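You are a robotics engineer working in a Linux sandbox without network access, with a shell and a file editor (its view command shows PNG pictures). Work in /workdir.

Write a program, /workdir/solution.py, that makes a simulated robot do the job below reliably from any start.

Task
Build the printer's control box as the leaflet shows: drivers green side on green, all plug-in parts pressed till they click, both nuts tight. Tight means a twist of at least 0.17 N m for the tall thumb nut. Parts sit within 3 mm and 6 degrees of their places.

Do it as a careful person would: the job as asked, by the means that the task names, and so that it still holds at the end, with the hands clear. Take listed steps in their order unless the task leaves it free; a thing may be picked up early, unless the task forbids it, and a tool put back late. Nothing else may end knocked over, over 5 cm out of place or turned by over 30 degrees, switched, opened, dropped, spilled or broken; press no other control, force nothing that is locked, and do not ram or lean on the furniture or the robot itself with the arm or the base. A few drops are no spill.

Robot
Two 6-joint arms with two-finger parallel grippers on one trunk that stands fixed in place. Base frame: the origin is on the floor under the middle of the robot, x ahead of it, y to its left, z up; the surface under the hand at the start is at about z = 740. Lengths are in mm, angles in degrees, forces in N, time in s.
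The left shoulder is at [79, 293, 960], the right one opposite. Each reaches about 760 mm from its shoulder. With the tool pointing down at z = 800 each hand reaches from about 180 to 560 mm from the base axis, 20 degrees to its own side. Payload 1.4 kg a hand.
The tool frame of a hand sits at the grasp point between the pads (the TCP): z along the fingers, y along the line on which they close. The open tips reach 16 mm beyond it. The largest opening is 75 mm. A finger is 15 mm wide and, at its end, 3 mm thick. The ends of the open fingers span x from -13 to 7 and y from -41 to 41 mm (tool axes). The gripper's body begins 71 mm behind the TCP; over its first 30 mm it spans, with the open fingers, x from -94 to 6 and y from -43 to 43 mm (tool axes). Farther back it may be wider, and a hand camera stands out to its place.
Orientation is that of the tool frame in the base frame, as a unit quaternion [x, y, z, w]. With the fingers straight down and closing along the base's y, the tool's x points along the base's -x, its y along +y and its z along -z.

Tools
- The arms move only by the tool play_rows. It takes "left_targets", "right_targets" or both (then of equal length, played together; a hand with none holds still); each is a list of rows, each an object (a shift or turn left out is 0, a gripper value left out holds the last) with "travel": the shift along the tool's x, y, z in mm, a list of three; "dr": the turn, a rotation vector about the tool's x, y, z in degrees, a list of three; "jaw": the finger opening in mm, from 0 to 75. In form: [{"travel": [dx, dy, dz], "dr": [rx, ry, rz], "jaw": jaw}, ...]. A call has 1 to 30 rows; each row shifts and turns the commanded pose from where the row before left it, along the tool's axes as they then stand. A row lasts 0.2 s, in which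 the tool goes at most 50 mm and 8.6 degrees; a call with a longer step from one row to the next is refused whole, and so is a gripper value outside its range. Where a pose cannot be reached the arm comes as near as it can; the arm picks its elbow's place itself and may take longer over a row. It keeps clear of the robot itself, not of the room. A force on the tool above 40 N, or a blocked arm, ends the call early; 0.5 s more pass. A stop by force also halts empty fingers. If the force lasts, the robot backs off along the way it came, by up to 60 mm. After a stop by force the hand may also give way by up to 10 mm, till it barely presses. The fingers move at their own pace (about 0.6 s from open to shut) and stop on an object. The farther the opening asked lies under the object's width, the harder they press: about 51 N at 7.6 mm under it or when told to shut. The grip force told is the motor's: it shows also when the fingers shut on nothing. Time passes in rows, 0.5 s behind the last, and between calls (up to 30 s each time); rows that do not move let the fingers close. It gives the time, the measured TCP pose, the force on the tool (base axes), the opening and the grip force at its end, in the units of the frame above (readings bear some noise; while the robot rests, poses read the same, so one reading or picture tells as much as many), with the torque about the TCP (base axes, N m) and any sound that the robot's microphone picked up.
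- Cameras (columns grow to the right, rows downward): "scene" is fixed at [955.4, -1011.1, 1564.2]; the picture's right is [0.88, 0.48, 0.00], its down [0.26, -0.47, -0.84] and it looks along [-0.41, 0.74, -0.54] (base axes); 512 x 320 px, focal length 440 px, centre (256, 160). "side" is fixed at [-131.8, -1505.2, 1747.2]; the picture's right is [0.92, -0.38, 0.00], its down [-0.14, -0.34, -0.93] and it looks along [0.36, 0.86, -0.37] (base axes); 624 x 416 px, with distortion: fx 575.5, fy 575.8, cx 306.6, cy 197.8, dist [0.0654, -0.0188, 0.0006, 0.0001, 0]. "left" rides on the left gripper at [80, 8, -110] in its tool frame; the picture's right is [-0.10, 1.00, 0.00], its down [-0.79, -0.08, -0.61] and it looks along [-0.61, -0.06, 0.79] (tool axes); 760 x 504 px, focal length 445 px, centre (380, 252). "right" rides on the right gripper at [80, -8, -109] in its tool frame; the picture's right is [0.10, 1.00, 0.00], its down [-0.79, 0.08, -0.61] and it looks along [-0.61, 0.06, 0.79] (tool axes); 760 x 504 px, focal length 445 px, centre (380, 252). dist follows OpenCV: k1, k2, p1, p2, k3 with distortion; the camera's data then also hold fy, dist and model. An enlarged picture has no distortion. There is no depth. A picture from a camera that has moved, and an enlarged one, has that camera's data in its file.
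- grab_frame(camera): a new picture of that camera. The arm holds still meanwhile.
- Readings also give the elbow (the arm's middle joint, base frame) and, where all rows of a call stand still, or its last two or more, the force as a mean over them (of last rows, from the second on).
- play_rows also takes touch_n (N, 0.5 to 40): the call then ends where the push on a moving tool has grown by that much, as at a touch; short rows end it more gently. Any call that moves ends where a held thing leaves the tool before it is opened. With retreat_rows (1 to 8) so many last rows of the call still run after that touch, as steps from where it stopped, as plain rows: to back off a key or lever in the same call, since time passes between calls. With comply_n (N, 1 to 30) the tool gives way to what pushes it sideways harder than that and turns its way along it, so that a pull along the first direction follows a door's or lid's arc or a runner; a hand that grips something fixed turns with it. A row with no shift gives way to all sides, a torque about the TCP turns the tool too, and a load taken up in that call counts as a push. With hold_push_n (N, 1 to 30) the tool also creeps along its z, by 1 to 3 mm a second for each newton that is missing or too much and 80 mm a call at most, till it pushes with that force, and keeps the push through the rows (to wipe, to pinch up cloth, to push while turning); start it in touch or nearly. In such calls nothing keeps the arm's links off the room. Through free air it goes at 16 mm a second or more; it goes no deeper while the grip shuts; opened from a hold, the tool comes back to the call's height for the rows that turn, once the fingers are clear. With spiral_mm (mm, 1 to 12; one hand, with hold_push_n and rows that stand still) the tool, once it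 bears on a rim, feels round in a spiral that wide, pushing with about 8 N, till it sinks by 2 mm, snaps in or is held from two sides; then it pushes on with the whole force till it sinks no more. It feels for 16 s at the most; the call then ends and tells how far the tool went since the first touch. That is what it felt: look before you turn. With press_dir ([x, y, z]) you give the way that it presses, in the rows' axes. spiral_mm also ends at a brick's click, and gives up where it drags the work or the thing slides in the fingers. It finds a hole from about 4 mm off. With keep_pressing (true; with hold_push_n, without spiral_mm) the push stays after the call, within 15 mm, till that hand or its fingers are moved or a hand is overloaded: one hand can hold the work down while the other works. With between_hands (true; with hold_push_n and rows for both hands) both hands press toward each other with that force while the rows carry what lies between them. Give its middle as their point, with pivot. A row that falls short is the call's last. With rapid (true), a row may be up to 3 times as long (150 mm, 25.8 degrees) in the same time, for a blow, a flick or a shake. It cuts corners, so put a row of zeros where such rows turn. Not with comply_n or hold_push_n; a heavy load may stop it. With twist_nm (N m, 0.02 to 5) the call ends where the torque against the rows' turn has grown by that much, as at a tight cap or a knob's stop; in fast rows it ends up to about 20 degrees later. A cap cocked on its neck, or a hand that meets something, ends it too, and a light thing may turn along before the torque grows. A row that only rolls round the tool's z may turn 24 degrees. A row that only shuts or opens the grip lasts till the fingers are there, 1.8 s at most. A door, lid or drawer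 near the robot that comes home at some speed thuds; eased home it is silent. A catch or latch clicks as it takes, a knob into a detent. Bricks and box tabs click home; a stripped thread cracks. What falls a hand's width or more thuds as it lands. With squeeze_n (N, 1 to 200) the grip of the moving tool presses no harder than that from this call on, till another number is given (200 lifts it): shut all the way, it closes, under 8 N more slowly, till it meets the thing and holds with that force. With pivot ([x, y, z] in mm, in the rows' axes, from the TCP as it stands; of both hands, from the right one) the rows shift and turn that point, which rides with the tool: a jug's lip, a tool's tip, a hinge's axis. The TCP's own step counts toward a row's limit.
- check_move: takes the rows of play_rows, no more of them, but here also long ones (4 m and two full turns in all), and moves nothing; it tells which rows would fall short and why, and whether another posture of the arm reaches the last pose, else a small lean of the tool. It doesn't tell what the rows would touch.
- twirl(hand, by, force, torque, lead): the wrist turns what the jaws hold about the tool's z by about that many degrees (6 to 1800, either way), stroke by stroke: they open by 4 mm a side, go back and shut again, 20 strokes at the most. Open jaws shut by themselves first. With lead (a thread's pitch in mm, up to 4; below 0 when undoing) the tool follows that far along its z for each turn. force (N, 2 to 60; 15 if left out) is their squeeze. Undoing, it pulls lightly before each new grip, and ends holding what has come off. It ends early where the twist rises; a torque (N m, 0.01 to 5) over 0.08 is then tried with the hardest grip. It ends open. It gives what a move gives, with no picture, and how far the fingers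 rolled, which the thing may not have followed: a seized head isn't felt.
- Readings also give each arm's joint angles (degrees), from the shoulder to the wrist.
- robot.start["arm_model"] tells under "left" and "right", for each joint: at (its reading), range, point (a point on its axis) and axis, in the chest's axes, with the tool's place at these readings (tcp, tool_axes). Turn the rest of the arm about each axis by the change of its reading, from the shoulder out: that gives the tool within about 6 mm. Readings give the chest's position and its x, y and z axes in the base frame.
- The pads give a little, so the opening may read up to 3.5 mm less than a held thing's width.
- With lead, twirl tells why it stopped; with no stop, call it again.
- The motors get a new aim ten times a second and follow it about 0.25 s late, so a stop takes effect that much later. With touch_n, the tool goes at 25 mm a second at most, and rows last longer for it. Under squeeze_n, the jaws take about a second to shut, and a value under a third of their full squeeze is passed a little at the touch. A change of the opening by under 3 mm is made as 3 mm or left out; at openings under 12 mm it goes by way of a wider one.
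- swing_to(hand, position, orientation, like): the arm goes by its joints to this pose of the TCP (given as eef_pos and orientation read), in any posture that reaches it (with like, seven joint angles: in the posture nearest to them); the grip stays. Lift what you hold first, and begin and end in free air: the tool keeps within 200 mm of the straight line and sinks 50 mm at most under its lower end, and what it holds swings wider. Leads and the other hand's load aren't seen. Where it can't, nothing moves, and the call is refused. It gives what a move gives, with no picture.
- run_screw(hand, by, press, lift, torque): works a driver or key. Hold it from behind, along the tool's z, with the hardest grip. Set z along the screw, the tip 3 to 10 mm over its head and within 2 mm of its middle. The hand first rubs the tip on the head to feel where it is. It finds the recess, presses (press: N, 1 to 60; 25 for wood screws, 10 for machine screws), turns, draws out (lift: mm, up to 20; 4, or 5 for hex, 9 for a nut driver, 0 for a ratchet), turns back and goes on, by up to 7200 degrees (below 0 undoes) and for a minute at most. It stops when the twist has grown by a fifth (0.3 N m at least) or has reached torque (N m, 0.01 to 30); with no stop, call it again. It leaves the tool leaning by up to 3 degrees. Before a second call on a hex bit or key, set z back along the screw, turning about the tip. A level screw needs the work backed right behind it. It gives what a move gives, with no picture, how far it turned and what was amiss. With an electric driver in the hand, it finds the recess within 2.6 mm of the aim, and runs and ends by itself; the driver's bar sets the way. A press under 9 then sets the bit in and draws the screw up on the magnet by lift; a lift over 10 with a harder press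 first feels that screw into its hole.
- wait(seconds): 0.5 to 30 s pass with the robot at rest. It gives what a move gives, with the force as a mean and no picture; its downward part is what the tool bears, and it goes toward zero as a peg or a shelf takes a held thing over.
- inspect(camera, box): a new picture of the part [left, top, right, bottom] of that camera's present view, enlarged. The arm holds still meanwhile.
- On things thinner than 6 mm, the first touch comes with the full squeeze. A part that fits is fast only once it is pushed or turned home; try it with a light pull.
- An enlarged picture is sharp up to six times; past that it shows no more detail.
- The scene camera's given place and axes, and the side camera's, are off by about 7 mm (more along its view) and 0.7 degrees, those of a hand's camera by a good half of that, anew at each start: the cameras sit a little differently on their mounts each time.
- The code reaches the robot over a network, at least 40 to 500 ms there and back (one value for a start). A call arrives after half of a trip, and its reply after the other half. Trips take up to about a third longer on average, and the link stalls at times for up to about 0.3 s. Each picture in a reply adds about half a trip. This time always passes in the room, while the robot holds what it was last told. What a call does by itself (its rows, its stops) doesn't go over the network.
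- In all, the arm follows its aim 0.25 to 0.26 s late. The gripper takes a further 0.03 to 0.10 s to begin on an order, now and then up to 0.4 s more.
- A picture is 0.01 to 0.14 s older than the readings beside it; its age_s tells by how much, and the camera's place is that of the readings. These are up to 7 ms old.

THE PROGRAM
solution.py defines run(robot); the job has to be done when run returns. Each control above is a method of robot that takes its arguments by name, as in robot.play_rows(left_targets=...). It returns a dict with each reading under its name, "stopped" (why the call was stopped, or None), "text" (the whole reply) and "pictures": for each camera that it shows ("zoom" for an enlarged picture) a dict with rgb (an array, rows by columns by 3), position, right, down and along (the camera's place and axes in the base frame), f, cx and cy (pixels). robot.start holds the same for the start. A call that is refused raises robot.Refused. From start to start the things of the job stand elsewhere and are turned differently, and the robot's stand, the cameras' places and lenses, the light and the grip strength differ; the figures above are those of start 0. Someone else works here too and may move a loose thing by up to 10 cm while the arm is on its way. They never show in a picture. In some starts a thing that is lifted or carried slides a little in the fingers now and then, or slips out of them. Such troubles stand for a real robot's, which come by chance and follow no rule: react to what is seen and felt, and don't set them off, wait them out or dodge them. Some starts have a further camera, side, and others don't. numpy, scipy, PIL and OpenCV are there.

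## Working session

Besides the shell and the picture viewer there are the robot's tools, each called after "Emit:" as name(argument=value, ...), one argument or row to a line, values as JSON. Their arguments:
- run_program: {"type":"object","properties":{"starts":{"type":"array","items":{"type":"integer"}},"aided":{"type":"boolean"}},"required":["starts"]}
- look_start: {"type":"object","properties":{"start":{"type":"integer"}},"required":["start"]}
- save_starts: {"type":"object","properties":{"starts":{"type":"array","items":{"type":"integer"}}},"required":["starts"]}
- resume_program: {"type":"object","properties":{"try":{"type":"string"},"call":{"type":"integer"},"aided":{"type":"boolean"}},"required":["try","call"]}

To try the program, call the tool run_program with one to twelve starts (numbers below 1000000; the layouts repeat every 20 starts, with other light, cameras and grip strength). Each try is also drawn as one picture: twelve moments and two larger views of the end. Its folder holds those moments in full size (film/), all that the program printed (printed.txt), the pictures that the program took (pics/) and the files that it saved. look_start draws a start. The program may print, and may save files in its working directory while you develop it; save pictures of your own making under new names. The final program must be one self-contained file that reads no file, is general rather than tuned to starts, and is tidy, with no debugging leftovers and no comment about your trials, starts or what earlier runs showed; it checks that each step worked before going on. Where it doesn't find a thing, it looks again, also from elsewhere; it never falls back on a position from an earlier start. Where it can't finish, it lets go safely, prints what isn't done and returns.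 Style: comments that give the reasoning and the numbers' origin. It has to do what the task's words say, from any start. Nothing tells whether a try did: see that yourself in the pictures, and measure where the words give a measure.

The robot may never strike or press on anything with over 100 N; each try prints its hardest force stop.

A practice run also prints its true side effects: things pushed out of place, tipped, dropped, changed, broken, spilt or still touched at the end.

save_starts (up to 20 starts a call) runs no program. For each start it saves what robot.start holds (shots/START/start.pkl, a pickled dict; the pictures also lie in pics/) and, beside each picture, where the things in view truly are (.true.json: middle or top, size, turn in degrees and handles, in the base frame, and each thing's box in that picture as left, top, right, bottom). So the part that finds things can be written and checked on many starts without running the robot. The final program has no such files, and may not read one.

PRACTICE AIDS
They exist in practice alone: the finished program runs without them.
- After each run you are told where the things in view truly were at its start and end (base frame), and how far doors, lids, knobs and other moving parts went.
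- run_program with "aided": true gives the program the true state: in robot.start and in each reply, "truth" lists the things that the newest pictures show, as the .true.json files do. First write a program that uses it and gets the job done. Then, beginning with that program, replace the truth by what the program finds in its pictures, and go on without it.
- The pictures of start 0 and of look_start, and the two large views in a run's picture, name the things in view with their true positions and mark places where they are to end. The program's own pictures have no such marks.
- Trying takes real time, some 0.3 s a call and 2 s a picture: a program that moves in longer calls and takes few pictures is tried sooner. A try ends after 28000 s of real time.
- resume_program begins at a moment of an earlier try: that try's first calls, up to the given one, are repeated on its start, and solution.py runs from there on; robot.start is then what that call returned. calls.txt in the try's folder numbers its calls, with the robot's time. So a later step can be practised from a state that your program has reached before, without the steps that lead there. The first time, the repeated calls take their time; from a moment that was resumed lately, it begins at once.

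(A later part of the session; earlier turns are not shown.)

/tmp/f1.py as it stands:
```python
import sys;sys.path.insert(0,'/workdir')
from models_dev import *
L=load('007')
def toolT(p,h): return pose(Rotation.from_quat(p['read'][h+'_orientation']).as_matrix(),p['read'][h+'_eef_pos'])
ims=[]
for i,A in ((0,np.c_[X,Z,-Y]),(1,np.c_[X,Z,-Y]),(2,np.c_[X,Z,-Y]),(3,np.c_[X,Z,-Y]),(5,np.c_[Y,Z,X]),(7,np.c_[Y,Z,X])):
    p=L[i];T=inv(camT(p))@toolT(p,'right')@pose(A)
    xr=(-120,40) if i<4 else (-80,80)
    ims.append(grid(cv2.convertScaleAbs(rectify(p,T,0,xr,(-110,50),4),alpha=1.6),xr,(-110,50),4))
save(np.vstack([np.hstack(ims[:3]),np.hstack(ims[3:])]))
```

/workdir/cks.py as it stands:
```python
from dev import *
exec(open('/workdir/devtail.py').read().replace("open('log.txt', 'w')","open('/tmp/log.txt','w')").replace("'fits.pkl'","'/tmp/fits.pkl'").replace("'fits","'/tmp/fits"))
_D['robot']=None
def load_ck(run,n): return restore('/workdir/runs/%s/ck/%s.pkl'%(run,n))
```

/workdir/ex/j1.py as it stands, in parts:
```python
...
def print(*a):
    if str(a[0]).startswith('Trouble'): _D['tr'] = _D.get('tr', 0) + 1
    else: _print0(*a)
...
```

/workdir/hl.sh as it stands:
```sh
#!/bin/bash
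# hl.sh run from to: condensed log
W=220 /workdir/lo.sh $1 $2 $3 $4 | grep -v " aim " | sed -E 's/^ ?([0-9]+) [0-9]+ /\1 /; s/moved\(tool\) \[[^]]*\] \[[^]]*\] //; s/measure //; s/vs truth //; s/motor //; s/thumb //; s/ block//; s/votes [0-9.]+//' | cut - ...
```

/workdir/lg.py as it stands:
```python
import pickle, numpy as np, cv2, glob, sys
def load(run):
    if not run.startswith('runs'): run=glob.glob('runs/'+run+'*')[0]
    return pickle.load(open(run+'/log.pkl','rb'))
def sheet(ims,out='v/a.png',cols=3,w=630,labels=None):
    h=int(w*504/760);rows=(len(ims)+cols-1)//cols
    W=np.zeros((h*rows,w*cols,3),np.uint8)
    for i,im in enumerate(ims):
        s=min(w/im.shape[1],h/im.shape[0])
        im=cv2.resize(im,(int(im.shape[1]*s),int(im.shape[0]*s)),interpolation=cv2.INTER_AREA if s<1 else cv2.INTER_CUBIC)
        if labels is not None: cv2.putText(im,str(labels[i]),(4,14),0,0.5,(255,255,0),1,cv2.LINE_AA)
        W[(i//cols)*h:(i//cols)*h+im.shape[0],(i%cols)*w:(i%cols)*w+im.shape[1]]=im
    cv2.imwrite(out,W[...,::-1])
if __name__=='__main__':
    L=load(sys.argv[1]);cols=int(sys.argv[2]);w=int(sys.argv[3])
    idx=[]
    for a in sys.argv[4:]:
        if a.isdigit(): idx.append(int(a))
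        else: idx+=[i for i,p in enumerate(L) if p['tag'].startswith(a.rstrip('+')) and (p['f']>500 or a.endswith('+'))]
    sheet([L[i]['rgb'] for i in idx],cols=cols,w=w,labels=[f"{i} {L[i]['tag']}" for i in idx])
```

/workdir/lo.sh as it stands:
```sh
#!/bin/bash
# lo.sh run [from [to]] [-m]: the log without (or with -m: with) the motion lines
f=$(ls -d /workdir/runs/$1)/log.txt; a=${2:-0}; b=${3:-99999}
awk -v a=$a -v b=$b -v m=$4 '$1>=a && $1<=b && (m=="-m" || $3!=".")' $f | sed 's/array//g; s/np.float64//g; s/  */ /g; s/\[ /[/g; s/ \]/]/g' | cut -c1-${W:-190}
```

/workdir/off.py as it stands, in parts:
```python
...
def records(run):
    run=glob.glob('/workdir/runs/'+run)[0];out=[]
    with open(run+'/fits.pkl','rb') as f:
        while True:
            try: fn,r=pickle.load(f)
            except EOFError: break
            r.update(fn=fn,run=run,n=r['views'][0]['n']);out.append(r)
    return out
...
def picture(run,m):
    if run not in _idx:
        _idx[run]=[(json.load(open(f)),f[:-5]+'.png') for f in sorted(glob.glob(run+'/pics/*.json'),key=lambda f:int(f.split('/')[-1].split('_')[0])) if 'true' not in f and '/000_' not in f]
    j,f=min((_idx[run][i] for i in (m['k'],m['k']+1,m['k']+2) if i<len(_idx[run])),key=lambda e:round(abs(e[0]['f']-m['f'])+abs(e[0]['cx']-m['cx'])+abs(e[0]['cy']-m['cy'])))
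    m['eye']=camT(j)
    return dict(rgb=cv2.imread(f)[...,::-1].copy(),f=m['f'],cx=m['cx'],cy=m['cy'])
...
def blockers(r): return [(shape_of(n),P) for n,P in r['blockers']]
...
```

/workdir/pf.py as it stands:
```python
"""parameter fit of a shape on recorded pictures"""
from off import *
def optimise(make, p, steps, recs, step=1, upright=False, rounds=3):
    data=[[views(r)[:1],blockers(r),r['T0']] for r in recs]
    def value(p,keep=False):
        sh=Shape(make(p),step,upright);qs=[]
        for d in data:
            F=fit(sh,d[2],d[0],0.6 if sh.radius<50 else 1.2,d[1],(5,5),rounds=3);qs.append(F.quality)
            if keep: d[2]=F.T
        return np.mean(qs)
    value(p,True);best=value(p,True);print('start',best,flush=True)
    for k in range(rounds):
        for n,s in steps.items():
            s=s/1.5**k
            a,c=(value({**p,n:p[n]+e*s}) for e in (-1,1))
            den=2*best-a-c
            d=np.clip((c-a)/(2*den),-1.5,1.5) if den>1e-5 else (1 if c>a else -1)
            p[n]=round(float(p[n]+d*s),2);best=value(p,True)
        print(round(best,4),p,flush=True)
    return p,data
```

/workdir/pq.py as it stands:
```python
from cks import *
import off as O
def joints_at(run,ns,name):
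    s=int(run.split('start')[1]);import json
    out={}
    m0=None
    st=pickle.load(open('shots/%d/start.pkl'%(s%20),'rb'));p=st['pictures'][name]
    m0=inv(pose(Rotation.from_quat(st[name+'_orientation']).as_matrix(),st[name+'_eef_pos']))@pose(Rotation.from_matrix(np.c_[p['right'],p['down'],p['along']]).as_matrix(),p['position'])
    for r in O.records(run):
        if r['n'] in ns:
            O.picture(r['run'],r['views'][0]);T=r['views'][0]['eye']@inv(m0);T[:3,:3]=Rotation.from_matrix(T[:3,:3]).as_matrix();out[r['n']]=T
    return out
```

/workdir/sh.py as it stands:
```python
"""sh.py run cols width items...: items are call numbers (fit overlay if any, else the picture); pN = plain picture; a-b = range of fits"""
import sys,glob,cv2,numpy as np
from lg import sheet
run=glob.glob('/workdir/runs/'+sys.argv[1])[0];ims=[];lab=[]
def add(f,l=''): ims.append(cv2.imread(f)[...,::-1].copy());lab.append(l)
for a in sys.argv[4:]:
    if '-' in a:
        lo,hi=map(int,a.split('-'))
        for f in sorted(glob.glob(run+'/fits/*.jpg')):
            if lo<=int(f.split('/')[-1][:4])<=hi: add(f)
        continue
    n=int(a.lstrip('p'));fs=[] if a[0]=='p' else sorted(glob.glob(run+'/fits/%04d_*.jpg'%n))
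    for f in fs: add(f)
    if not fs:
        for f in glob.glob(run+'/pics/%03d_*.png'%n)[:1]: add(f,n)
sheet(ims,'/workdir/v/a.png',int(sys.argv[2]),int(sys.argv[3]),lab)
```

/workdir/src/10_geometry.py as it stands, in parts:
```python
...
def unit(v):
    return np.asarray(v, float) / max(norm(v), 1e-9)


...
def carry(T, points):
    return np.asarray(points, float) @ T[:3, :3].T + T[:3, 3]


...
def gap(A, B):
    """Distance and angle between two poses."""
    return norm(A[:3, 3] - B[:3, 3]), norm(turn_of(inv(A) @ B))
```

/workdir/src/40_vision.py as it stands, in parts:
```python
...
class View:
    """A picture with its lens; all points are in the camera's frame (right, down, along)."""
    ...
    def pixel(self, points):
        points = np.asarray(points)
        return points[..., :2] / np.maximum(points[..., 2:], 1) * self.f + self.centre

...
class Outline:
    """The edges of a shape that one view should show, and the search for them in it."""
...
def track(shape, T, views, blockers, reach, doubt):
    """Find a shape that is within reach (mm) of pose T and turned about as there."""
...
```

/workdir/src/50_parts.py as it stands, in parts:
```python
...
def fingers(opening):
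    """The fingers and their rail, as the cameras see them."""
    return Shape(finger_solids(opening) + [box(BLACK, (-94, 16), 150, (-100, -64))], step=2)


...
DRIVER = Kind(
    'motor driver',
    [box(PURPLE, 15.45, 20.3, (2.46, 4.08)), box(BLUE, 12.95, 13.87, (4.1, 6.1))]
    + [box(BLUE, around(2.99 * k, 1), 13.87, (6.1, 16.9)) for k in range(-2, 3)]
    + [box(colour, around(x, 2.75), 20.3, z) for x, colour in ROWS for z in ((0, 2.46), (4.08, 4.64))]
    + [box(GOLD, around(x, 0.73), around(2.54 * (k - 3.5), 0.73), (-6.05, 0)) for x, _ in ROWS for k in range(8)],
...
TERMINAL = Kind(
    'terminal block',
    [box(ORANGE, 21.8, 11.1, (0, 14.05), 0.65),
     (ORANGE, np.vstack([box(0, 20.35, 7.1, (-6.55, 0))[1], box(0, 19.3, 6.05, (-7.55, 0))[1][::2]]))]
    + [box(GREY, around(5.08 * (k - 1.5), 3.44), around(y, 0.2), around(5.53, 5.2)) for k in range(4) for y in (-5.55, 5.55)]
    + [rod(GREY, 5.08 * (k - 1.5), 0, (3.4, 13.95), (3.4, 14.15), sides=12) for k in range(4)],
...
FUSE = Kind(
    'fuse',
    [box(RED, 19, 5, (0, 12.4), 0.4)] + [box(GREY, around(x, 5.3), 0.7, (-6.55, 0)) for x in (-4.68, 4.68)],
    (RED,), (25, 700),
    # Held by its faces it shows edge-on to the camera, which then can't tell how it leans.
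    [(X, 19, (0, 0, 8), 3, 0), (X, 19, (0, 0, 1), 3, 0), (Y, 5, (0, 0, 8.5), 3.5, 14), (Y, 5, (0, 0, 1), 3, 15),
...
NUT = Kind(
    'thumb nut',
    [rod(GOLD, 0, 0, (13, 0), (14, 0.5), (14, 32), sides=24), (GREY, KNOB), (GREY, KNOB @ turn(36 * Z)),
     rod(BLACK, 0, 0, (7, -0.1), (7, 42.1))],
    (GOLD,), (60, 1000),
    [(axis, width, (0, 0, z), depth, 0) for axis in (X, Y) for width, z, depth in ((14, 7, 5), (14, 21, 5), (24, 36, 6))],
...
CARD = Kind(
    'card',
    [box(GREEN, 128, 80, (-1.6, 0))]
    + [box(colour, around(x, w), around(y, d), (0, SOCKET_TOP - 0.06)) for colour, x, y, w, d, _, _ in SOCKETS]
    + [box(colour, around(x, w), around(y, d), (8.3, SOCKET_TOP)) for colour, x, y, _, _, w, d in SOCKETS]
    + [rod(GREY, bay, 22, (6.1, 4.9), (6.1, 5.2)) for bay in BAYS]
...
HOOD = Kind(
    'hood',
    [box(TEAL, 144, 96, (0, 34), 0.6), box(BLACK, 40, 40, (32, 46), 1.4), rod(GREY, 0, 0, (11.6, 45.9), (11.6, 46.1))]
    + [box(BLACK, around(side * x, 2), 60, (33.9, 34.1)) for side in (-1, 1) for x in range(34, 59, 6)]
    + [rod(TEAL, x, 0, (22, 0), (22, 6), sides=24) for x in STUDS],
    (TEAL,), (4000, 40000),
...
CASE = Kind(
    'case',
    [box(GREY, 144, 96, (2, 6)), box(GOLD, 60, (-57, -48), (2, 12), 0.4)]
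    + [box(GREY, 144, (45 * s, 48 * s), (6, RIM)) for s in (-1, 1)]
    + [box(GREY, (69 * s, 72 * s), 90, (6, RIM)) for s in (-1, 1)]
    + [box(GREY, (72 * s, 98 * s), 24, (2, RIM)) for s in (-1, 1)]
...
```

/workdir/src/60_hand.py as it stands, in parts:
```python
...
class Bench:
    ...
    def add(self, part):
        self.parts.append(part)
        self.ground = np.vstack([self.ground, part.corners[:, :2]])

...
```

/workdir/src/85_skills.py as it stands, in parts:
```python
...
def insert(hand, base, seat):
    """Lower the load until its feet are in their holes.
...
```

View /workdir/v/a.png

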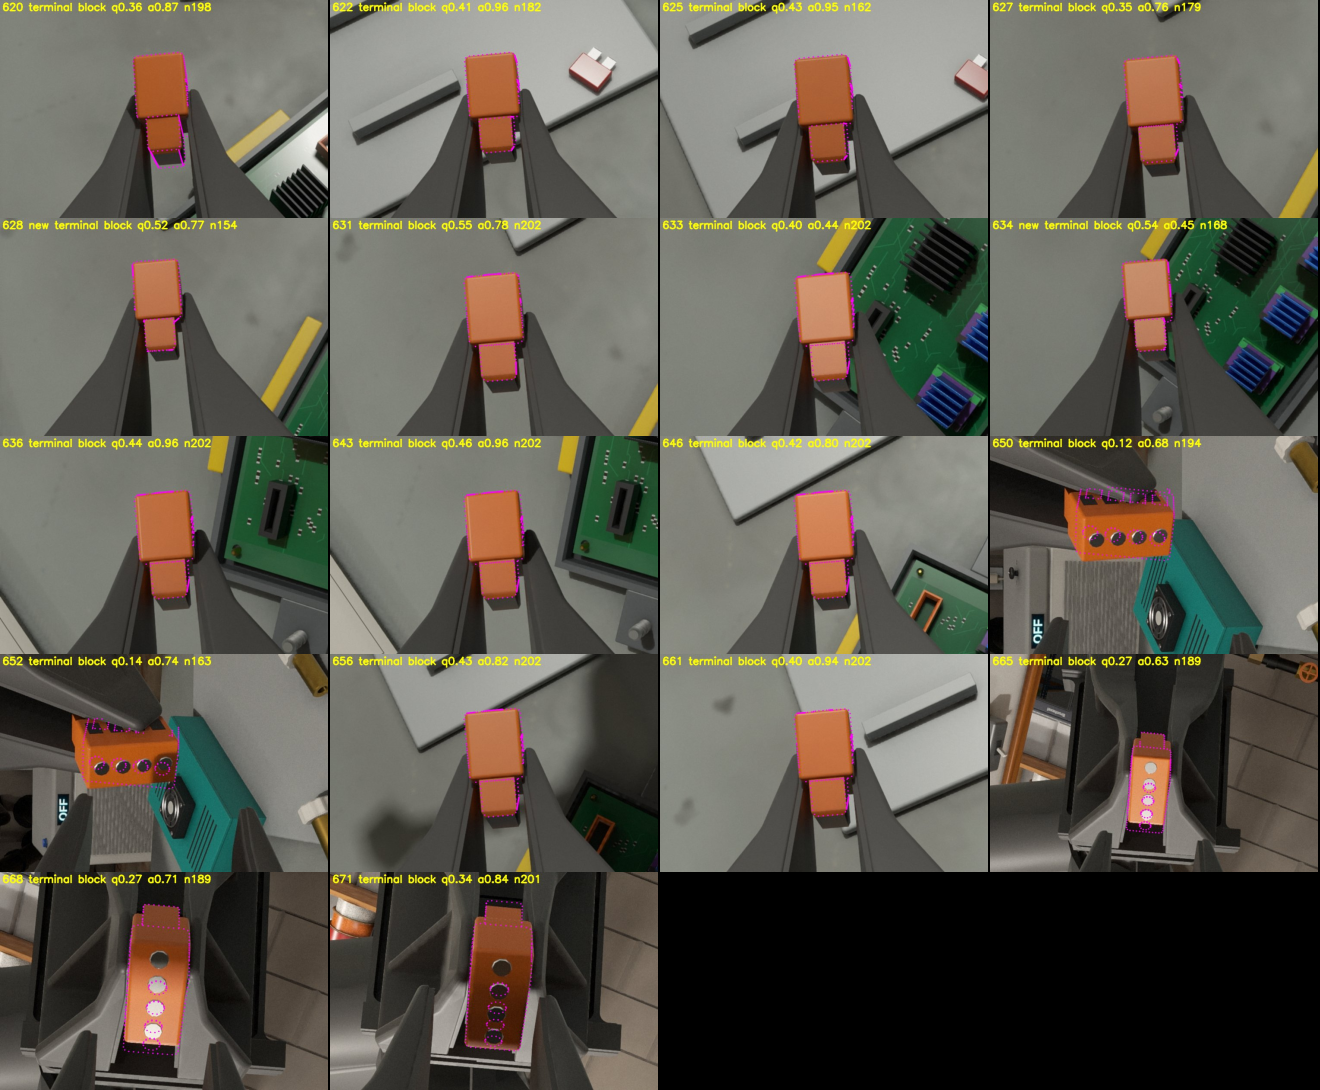

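```bash
cd /workdir && cat > rf.py <<'EOF'
from dev import *
def fits(run):
    for d in sorted(glob.glob('/workdir/runs/'+run)):
        if not os.path.exists(d+'/fits.pkl'): continue
        with open(d+'/fits.pkl','rb') as f:
            while True:
                try: fn,r=pickle.load(f)
                except Exception: break
                r['dir']=d;r['fn']=fn;r['n']=r['views'][0]['n'];yield r
KINDS={k.name:k for k in (DRIVER,TERMINAL,FUSE,NUT,CARD,HOOD,CASE)}
def views(r):
    out=[]
    for m in r['views']:
        f=glob.glob(r['dir']+'/pics/%03d_*.png'%m['n'])
        if not f: return None
        out.append(View(dict(m,rgb=cv2.imread(f[0])[...,::-1].copy()),m['white']))
    return out
def blk(r): return [(KINDS[s].shape if isinstance(s,str) else STAND if s[1]>100 else fingers(s[1]),P) for s,P in r['blockers']]
def over_(shape,T,v,b=()):
    im=v.picture['rgb'].copy();o=Outline(shape,T,v,b,3000)
    for u in v.pixel(carry(T,o.points)): cv2.circle(im,(int((u[0]-.5)*16),int((u[1]-.5)*16)),18,(255,0,255),-1,cv2.LINE_AA,4)
    return im
EOF
cat > /tmp/a.py <<'EOF'
import sys; sys.path.insert(0,'/workdir')
from rf import *
R=[r for r in fits('02[124]_*') if r['shape']=='terminal block' and r['q']>.33]
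S=[]
for r in R:
    e=unit(inv(r['out'])[:3,3]-[0,0,-7.5])
    if e[2]<-.15: S.append((e[2],r))
S.sort(key=lambda s:s[0]);print(len(S))
ims=[];lab=[];seen=set()
for e,r in S:
    if (r['dir'],round(e*4)) in seen: continue
    v=views(r)
    if not v: continue
    seen.add((r['dir'],round(e*4)))
    p=v[0].pixel(carry(r['out'],TERMINAL.shape.corners));c=p.mean(0);h=np.ptp(p,axis=0).max()*.7
    ims.append(cv2.getRectSubPix(v[0].picture['rgb'],(int(3*h),int(2*h)),tuple(c)));lab.append('%s %d %.2f'%(r['dir'][-10:],r['n'],e))
sheet(ims[:20],'/workdir/v/a.png',5,250,lab)
EOF
export OMP_NUM_THREADS=1; python /tmp/a.py
```

```text
71
```

View /workdir/v/a.png

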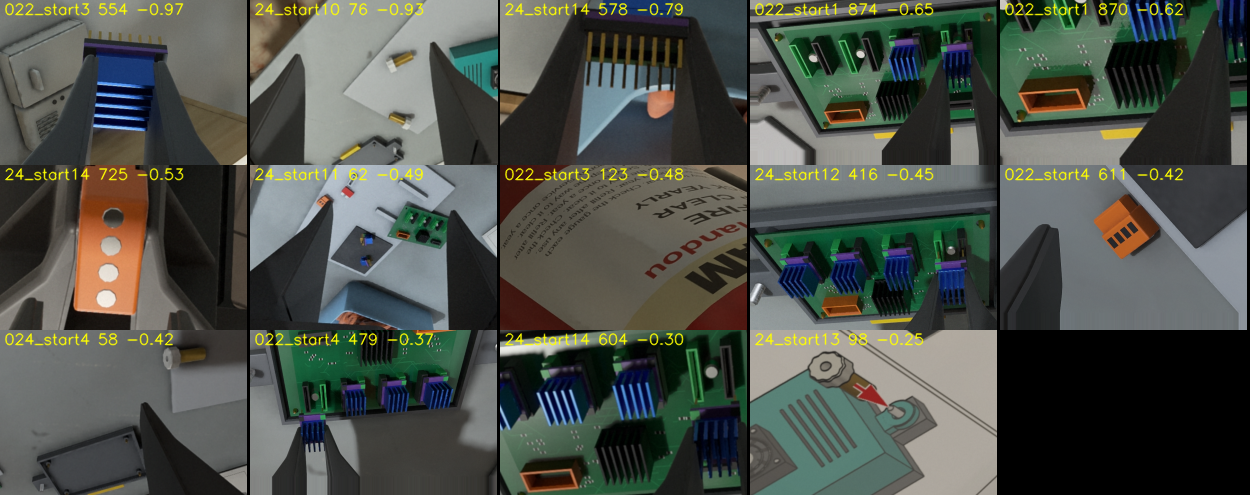

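```bash
cd /workdir && ls runs/024_start14/pics | head -8; grep -n "pics" off.py pf.py pq.py /tmp/f1.py 2>/dev/null | head -5; sed -i "s#'/pics/%03d_\*.png'%m\['n'\]#'/pics/%03d_*.png'%(m['k']+1)#" rf.py; export OMP_NUM_THREADS=1; python /tmp/a.py
```

```text
000_left.json
000_left.png
000_right.json
000_right.png
000_scene.json
000_scene.png
000_side.json
000_side.png
off.py:17:        _idx[run]=[(json.load(open(f)),f[:-5]+'.png') for f in sorted(glob.glob(run+'/pics/*.json'),key=lambda f:int(f.split('/')[-1].split('_')[0])) if 'true' not in f and '/000_' not in f]
71
```

View /workdir/v/a.png

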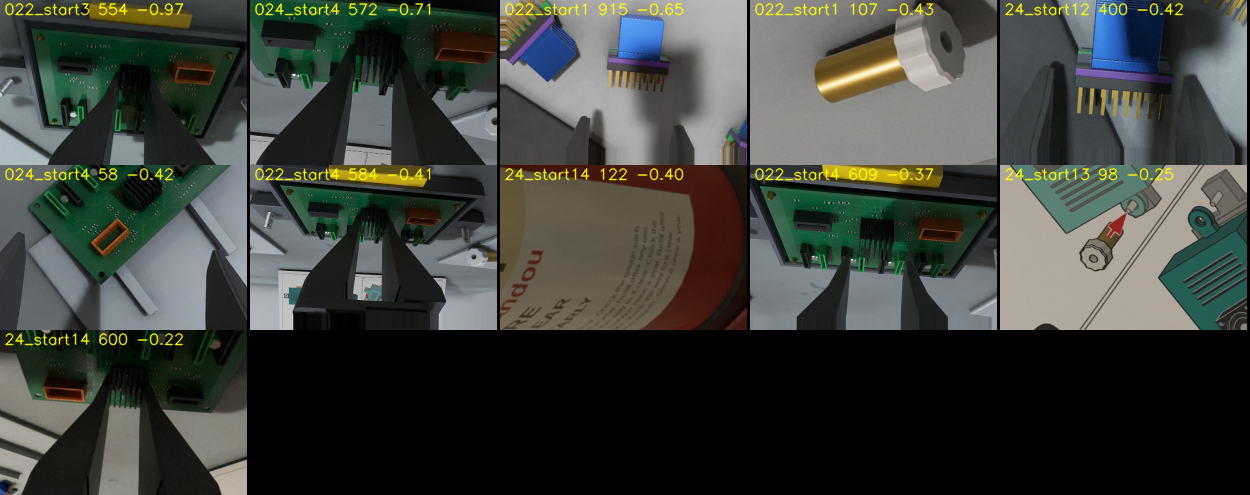

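```bash
cd /workdir && cat off.py; ls runs/024_start14/pics | sed -n '9,20p'; ls runs/024_start14/pics | wc -l
```

```text
"""Offline access to the fits that a run made."""
from dev import *
import json
KINDS = {k.name: k for k in (DRIVER, TERMINAL, FUSE, NUT, CARD, HOOD, CASE)}
def shape_of(n): return KINDS[n].shape if isinstance(n,str) else fingers(n[1])
def records(run):
    run=glob.glob('/workdir/runs/'+run)[0];out=[]
    with open(run+'/fits.pkl','rb') as f:
        while True:
            try: fn,r=pickle.load(f)
            except EOFError: break
            r.update(fn=fn,run=run,n=r['views'][0]['n']);out.append(r)
    return out
_idx={}
def picture(run,m):
    if run not in _idx:
        _idx[run]=[(json.load(open(f)),f[:-5]+'.png') for f in sorted(glob.glob(run+'/pics/*.json'),key=lambda f:int(f.split('/')[-1].split('_')[0])) if 'true' not in f and '/000_' not in f]
    j,f=min((_idx[run][i] for i in (m['k'],m['k']+1,m['k']+2) if i<len(_idx[run])),key=lambda e:round(abs(e[0]['f']-m['f'])+abs(e[0]['cx']-m['cx'])+abs(e[0]['cy']-m['cy'])))
    m['eye']=camT(j)
    return dict(rgb=cv2.imread(f)[...,::-1].copy(),f=m['f'],cx=m['cx'],cy=m['cy'])
def views(r):
    vs=[]
    for m in r['views']:
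        p=picture(r['run'],m);v=View(p,m['white']);v.rgb=p['rgb'];vs.append(v)
    return vs
def blockers(r): return [(shape_of(n),P) for n,P in r['blockers']]
def redo(r):
    vs=views(r);k=KINDS[r['shape']]
    if r['fn']=='track': F=track(k.shape,r['T'],vs,blockers(r),r['reach'],r['doubt'])
    elif r['fn']=='recognise': F=recognise(k,vs[0],r['place'],r['up'],blockers(r))
    else: F=recognise_case(vs[0],r['back'],blockers(r))
    return F,vs
def show(r,F,vs,bl=None):
    im=np.uint8(np.clip(vs[0].levels[0],0,255));o=Outline(KINDS[r['shape']].shape,F.T,vs[0],blockers(r),3000)
    for u in vs[0].pixel(carry(F.T,o.points)): cv2.circle(im,(int((u[0]-.5)*16),int((u[1]-.5)*16)),18,(255,0,255),-1,cv2.LINE_AA,4)
    cv2.putText(im,'%d q%.2f a%.2f'%(r['n'],F.quality,F.agreement),(5,24),0,.8,(255,255,0),2,cv2.LINE_AA);return im
004_left.json
004_left.png
005_zoom.json
005_zoom.png
008_left.json
008_left.png
009_zoom.json
009_zoom.png
012_left.json
012_left.png
013_zoom.json
013_zoom.png
1076
```

```bash
cd /workdir && rm rf.py; sed -i 's/^def shape_of(n):.*/def shape_of(n): return KINDS[n].shape if isinstance(n,str) else STAND if n[1]>100 else fingers(n[1])/' off.py; cat > /tmp/a.py <<'EOF'
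import sys; sys.path.insert(0,'/workdir')
from off import *
R=[r for d in glob.glob('/workdir/runs/02[124]_*') if os.path.exists(d+'/fits.pkl') and os.path.exists(d+'/pics') for r in records(d.split('/')[-1]) if r['shape']=='terminal block' and r['q']>.33 and r['a']>.6]
S=[]
for r in R:
    e=unit(inv(r['out'])[:3,3]-[0,0,-7.5])
    if e[2]<-.15: S.append((e[2],r))
S.sort(key=lambda s:s[0]);print(len(S))
ims=[];lab=[];seen=set()
for e,r in S:
    if (r['run'],round(e*4)) in seen: continue
    try: v=views(r)
    except Exception: continue
    seen.add((r['run'],round(e*4)))
    p=v[0].pixel(carry(r['out'],TERMINAL.shape.corners));c=p.mean(0);h=np.ptp(p,axis=0).max()*.7
    ims.append(cv2.getRectSubPix(v[0].picture['rgb'],(int(3*h),int(2*h)),tuple(c)));lab.append('%s %d %.2f'%(r['run'][-10:],r['n'],e))
sheet(ims[:15],'/workdir/v/a.png',5,250,lab)
EOF
export OMP_NUM_THREADS=1; python /tmp/a.py
```

```text
70
```

View /workdir/v/a.png

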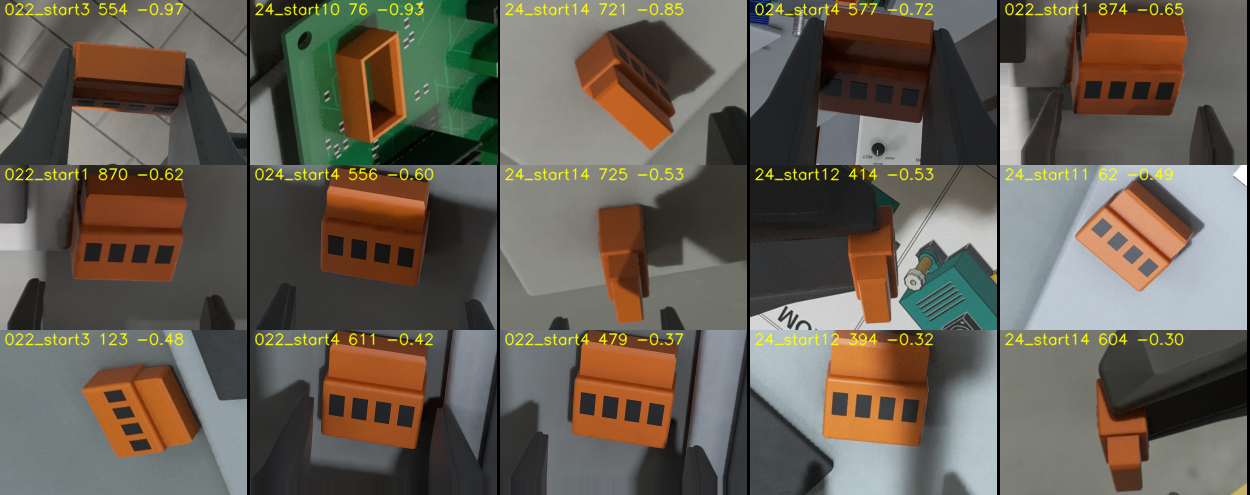

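```bash
cd /workdir && cat > /tmp/a.py <<'EOF'
import sys; sys.path.insert(0,'/workdir')
from off import *
R=[r for d in sorted(glob.glob('/workdir/runs/02[24]_*')) if os.path.exists(d+'/fits.pkl') and os.path.exists(d+'/pics') for r in records(d.split('/')[-1]) if r['fn']=='track' and r['shape'] in('terminal block','fuse','motor driver') and r['reach']==8 and np.max(r['doubt'][1])==10]
print(len(R),np.percentile([r['q']+r['a'] for r in R],[2,10,25,50,90]))
for r in R:
    g=gap(r['T'],r['out'])[1]
    if g<9: continue
    vs=views(r);k=KINDS[r['shape']];d=(r['doubt'][0],np.minimum(r['doubt'][1],5))
    F=track(k.shape,r['T'],vs,blockers(r),8,d)
    print(r['run'][-11:],r['n'],k.name[:6],'free %.0f deg %.2f+%.2f=%.2f'%(g,r['q'],r['a'],r['q']+r['a']),' tight %.0f deg %.2f+%.2f=%.2f'%(gap(r['T'],F.T)[1],F.quality,F.agreement,F.score))
EOF
export OMP_NUM_THREADS=1; python /tmp/a.py
```

```text
472 [0.53 0.94 1.2  1.35 1.58]
/022_start2 815 fuse free 64 deg 0.78+0.99=1.77  tight 1 deg 0.47+0.98=1.45
/022_start2 844 fuse free 65 deg 0.80+0.99=1.78  tight 1 deg 0.53+0.98=1.51
/022_start2 972 fuse free 61 deg 0.60+0.98=1.58  tight 0 deg 0.45+0.96=1.41
/022_start3 546 termin free 13 deg 0.26+0.85=1.11  tight 0 deg 0.25+0.78=1.03
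/022_start3 549 termin free 14 deg 0.47+0.95=1.42  tight 0 deg 0.26+0.92=1.18
024_start11 739 fuse free 18 deg 0.54+0.68=1.22  tight 0 deg 0.45+0.68=1.13
024_start11 743 fuse free 11 deg 0.48+0.95=1.44  tight 9 deg 0.49+0.92=1.41
024_start11 745 fuse free 13 deg 0.64+0.96=1.60  tight 0 deg 0.41+0.95=1.36
024_start11 770 fuse free 45 deg 0.25+0.85=1.11  tight 0 deg 0.18+0.76=0.94
024_start11 787 fuse free 17 deg 0.57+0.84=1.40  tight 1 deg 0.43+0.78=1.21
024_start11 894 fuse free 37 deg 0.34+0.91=1.25  tight 1 deg 0.37+0.77=1.14
024_start13 384 motor  free 9 deg 0.37+0.80=1.16  tight 0 deg 0.44+0.85=1.29
024_start14 622 termin free 16 deg 0.41+0.96=1.37  tight 0 deg 0.34+0.86=1.20
024_start14 631 termin free 11 deg 0.55+0.78=1.33  tight 0 deg 0.50+0.78=1.27
```

```bash
cd /workdir && for d in runs/02[24]_*; do echo -n "$d: "; awk '/holding card/{f=1} /inserted card/{f=0} f && /measure . case/{printf "%s%s/%s ", ($6=="OK"?"":"!"), substr($7,3), $9}' $d/log.txt | cut -c1-170; echo; done | grep -v '^$'; C=150 ./hl.sh 024_start13 114 150
```

```text
runs/022_start0: .63/n356 .49/n349 .48/n349 .51/n420 .51/n377 .51/n397 .52/n510 
runs/022_start1: .65/n214 .58/n118 .66/n174 .70/n246 .67/n208 .71/n253 .65/n362 
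runs/022_start2: .62/n104 .59/n131 .59/n196 .59/n219 .58/n226 .61/n402 
runs/022_start3: .51/n337 .50/n360 .51/n350 .55/n387 .53/n481 
runs/022_start4: .58/n328 .59/n334 .63/n365 .63/n371 .63/n371 .64/n399 .66/n448 
runs/022_start5: .62/n505 .64/n503 .61/n374 .59/n337 .54/n433 .52/n431 .55/n347 .56/n345 .56/n368 .56/n399 .56/n385 .55/n383 .54/n489 
runs/022_start6: .53/n364 .53/n355 .53/n373 .53/n376 .55/n435 .51/n487 
runs/022_start8: .55/n248 .55/n315 .57/n319 .59/n364 .59/n347 .59/n447 
runs/024_start0: .57/n234 .63/n260 .58/n309 .57/n369 .67/n420 .60/n419 .59/n421 .65/n392 .55/n493 
runs/024_start1: 
runs/024_start10: 
runs/024_start11: .60/n338 .57/n344 .58/n341 .56/n424 .55/n378 .57/n414 .57/n425 .58/n380 .58/n366 .55/n409 .51/n516 
runs/024_start12: .51/n84 .52/n125 .55/n169 .54/n201 .57/n392 
runs/024_start13: !.29/n294 !.28/n341 !.19/n379 !.18/n395 !.19/n393 !.21/n393 !.18/n374 !.19/n375 !.17/n405 !.20/n362 !.20/n386 !.21/n394 !.21/n369 !.19/n390 !.20/n401 !.20/n403 !.19/n390 
runs/024_start14: .49/n99 .51/n149 .50/n188 .55/n336 .55/n273 .50/n259 .56/n434 
runs/024_start15: 
runs/024_start2: .57/n80 .59/n118 .57/n169 .59/n176 .60/n225 .59/n212 .60/n378 
runs/024_start4: .59/n254 .59/n327 .60/n344 .62/n354 .62/n372 .61/n367 .63/n453 
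runs/024_start7: .52/n348 .49/n339 .51/n359 .51/n378 .55/n480 
runs/024_start9: .58/n108 .62/n163 .62/n195 .60/n260 .53/n222 .63/n257 .60/n427 
114 identify r driver OK [236. -322.3 751.4] q0.41 a0.82 n648 low 7 [-2. -4.5 1.4] yaw -139/-139 tilt 179/180
114 == checkpoint 114 surveyed
114 stage 10.046342605004362 0 10.046342605004362 None [389.3 104.6 735.1] 33.432125423779986
114 == checkpoint 114 staged
114 pick card 2.1 right [419.8 -131.9 758.2] w20 pad[0. -12. 9.] a-15
117 r case OK q0.43 a0.99 n600 [-2.1 2.6 1.3] yaw 33/33 tilt 0/0 
118 r case OK q0.43 a0.98 n601 [-2. 1.5 2.7] yaw 33/33 tilt 1/0 
122 r card OK q0.44 a0.84 n638 [0.3 0.3 -0.9] yaw -46/-46 tilt 9/8 
125 r card OK q0.42 a0.82 n589 [-0.1 -0.1 -0.9] yaw -46/-46 tilt 9/8 
128 r card OK q0.43 a0.81 n568 [-0.2 -0.1 -1.] yaw -47/-46 tilt 9/8 
137 holding w20 pad[0.3 -12.2 8.3] a-15 finish 2.2 onward inf
137 == checkpoint 137 holding card
139 r card OK q0.48 a0.86 n531 [1.1 0.7 3.7] yaw 33/33 tilt 1/2 
140 r case BAD q0.29 a0.95 n294 [-1.8 0.8 -1.1] yaw 36/38 tilt 0/0 
142 r card OK q0.48 a0.87 n534 [-1.2 1.5 2.1] yaw 33/33 tilt 0/2 
143 r case BAD q0.28 a0.95 n341 [-3.5 1.2 -1.4] yaw 37/38 tilt 0/0 
145 r card OK q0.47 a0.89 n531 [-0.4 1.5 2.9] yaw 33/33 tilt 0/2 
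146 r case BAD q0.19 a0.62 n379 [-3. 9.8 -0.7] yaw 35/38 tilt 1/0 
```

```bash
cd /workdir && W=150 ./lo.sh 024_start13 115 139 -m | grep -v measure; C=150 ./hl.sh 024_start13 335 365;  python sh.py 024_start13 4 330 118 140 143 345-349
```

```text
 115 315 . r 30 d [-370.6 -18.6 195.7] at [380.7 73.6 803.9] F [-0.9 -1.5 0.] w 75.0 
 116 316 . r 2 d [-9.5 -19.2 -8.1] at [397.6 92.5 814.7] F [-2.2 -1.9 0.1] w 75.0 
 119 325 . r 24 d [206.2 -18.4 -37.4] at [404.4 -145.3 818.] F [0.4 -0.5 -0.1] w 75.0 
 120 326 . r 1 d [0 0 0] [28.1] at [404.4 -145.9 817.2] F [0. -0.2 0.3] w 28.5 
 121 327 . r 2 d [-3.4 -0.2 -0.7] at [406.9 -143.6 817.9] F [-0.4 -0.5 0.] w 28.5 
 123 330 . r 3 d [-0.5 1.6 22.7] at [407.2 -140.8 796.1] F [0.4 -0.5 0.5] w 28.5 
 124 331 . r 2 d [-1.2 0.6 0.7] at [407.3 -139.5 793.6] F [0.2 0.1 -0.4] w 28.5 
 126 334 . r 2 d [-0.1 0.2 13.] at [407.3 -139. 781.1] F [-0.8 0.5 0.8] w 28.5 
 127 334 . r 2 d [-1.3 0.3 0.5] at [408.1 -137.5 780.1] F [-1.4 0.2 0.5] w 28.5 
 129 337 . r 2 d [0.2 -0.1 4.5] at [409.5 -137.1 775.8] F [-1. -0.4 0.6] w 28.5 
 130 338 . r 2 d [1. 0.6 0.1] at [408.1 -138.2 774.3] F [1.2 0.6 -0.3] w 28.5 
 131 339 . r 2 d [-0.9 0.7 -1.2] at [409. -136.3 774.4] F [0.9 0.4 -0.6] w 28.5 
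 132 340 . r 2 d [1. -0.1 2.7] at [409.1 -135.8 773.3] F [0.5 0.2 -0.1] w 28.5 
 133 341 . r 2 d [1.2 -0.4 1.5] at [408.3 -137.6 771.] F [-0.3 0.4 1.3] w 28.5 
 134 342 . r 1 d [0 0 0] [0] {'squeeze_n': 200} at [408.2 -136.9 771.1] F [-1.1 -1.1 0.2] w 19.0 
 135 344 . r 4 d [-2.8 1.1 -24.8] at [407.4 -136.7 793.1] F [0.6 0.3 -1.3] w 19.0 
 136 345 . r 5 d [-8.3 3.3 -74.4] at [405.8 -140.1 870.1] F [0.6 0. 0.] w 19.0 
 137 345 holding w20 pad[0.3 -12.2 8.3] a-15 finish 2.2 onward inf
 137 345 == checkpoint 137 holding card
 138 353 . r 24 d [-190.8 49.6 83.2] at [392.6 94.8 815.4] F [1.6 2. -1.6] w 19.0 
335 TROUBLE the card does not find its place
342 identify l case OK [422.6 70.4 766.] q0.68 a0.98 n726 low -3 [3.6 2.6 0.] yaw 38/38 tilt 1/0
342 holding w20 pad[0.2 -12.1 8.2] a-13 finish 3.2 onward inf
342 == checkpoint 342 holding card
346 r card OK q0.50 a0.90 n529 [-1. 1.9 3.5] yaw 38/37 tilt 1/0 
347 r case OK q0.50 a0.96 n342 [-1.6 2.5 3.9] yaw 38/38 tilt 1/0 
349 r card OK q0.50 a0.90 n527 [-0.9 2.4 3.6] yaw 38/38 tilt 1/0 
350 r case OK q0.49 a0.95 n344 [-1.9 3.1 3.9] yaw 38/38 tilt 0/0 
352 r card OK q0.51 a0.90 n528 [-1.8 2.3 1.9] yaw 39/38 tilt 1/1 
353 r case OK q0.51 a0.90 n357 [-2.1 2.7 3.] yaw 38/38 tilt 0/0 
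355 r card OK q0.50 a0.91 n530 [-1.6 1.3 3.] yaw 38/38 tilt 0/1 
356 r case OK q0.47 a0.85 n405 [-1.4 2.3 3.8] yaw 38/38 tilt 1/0 
358 r card OK q0.49 a0.91 n523 [-1.5 1.9 1.8] yaw 38/38 tilt 0/1 
359 r case OK q0.49 a0.81 n476 [-2. 2.1 2.4] yaw 38/38 tilt 1/0 
359 peck 0 card 0.4 1.4 off [0.4 0.1 1.] [-0.6 -0. -0.] 
359 == checkpoint 359 inserted card
364 r case OK q0.45 a0.72 n556 [0. 0.9 4.2] yaw 38/38 tilt 1/0 
365 r card OK q0.52 a0.91 n629 [0.5 0.8 3.1] yaw 38/38 tilt 1/0 
365 sits card 0.7 0.1 [0.3 0.2 0.5] [0.1 0. -0.1]
365 == checkpoint 365 done 1
365 pick driver 10.2 right [329.6 -295.5 757.7] w20 pad[-0.5 0. 0.1] a+105
```

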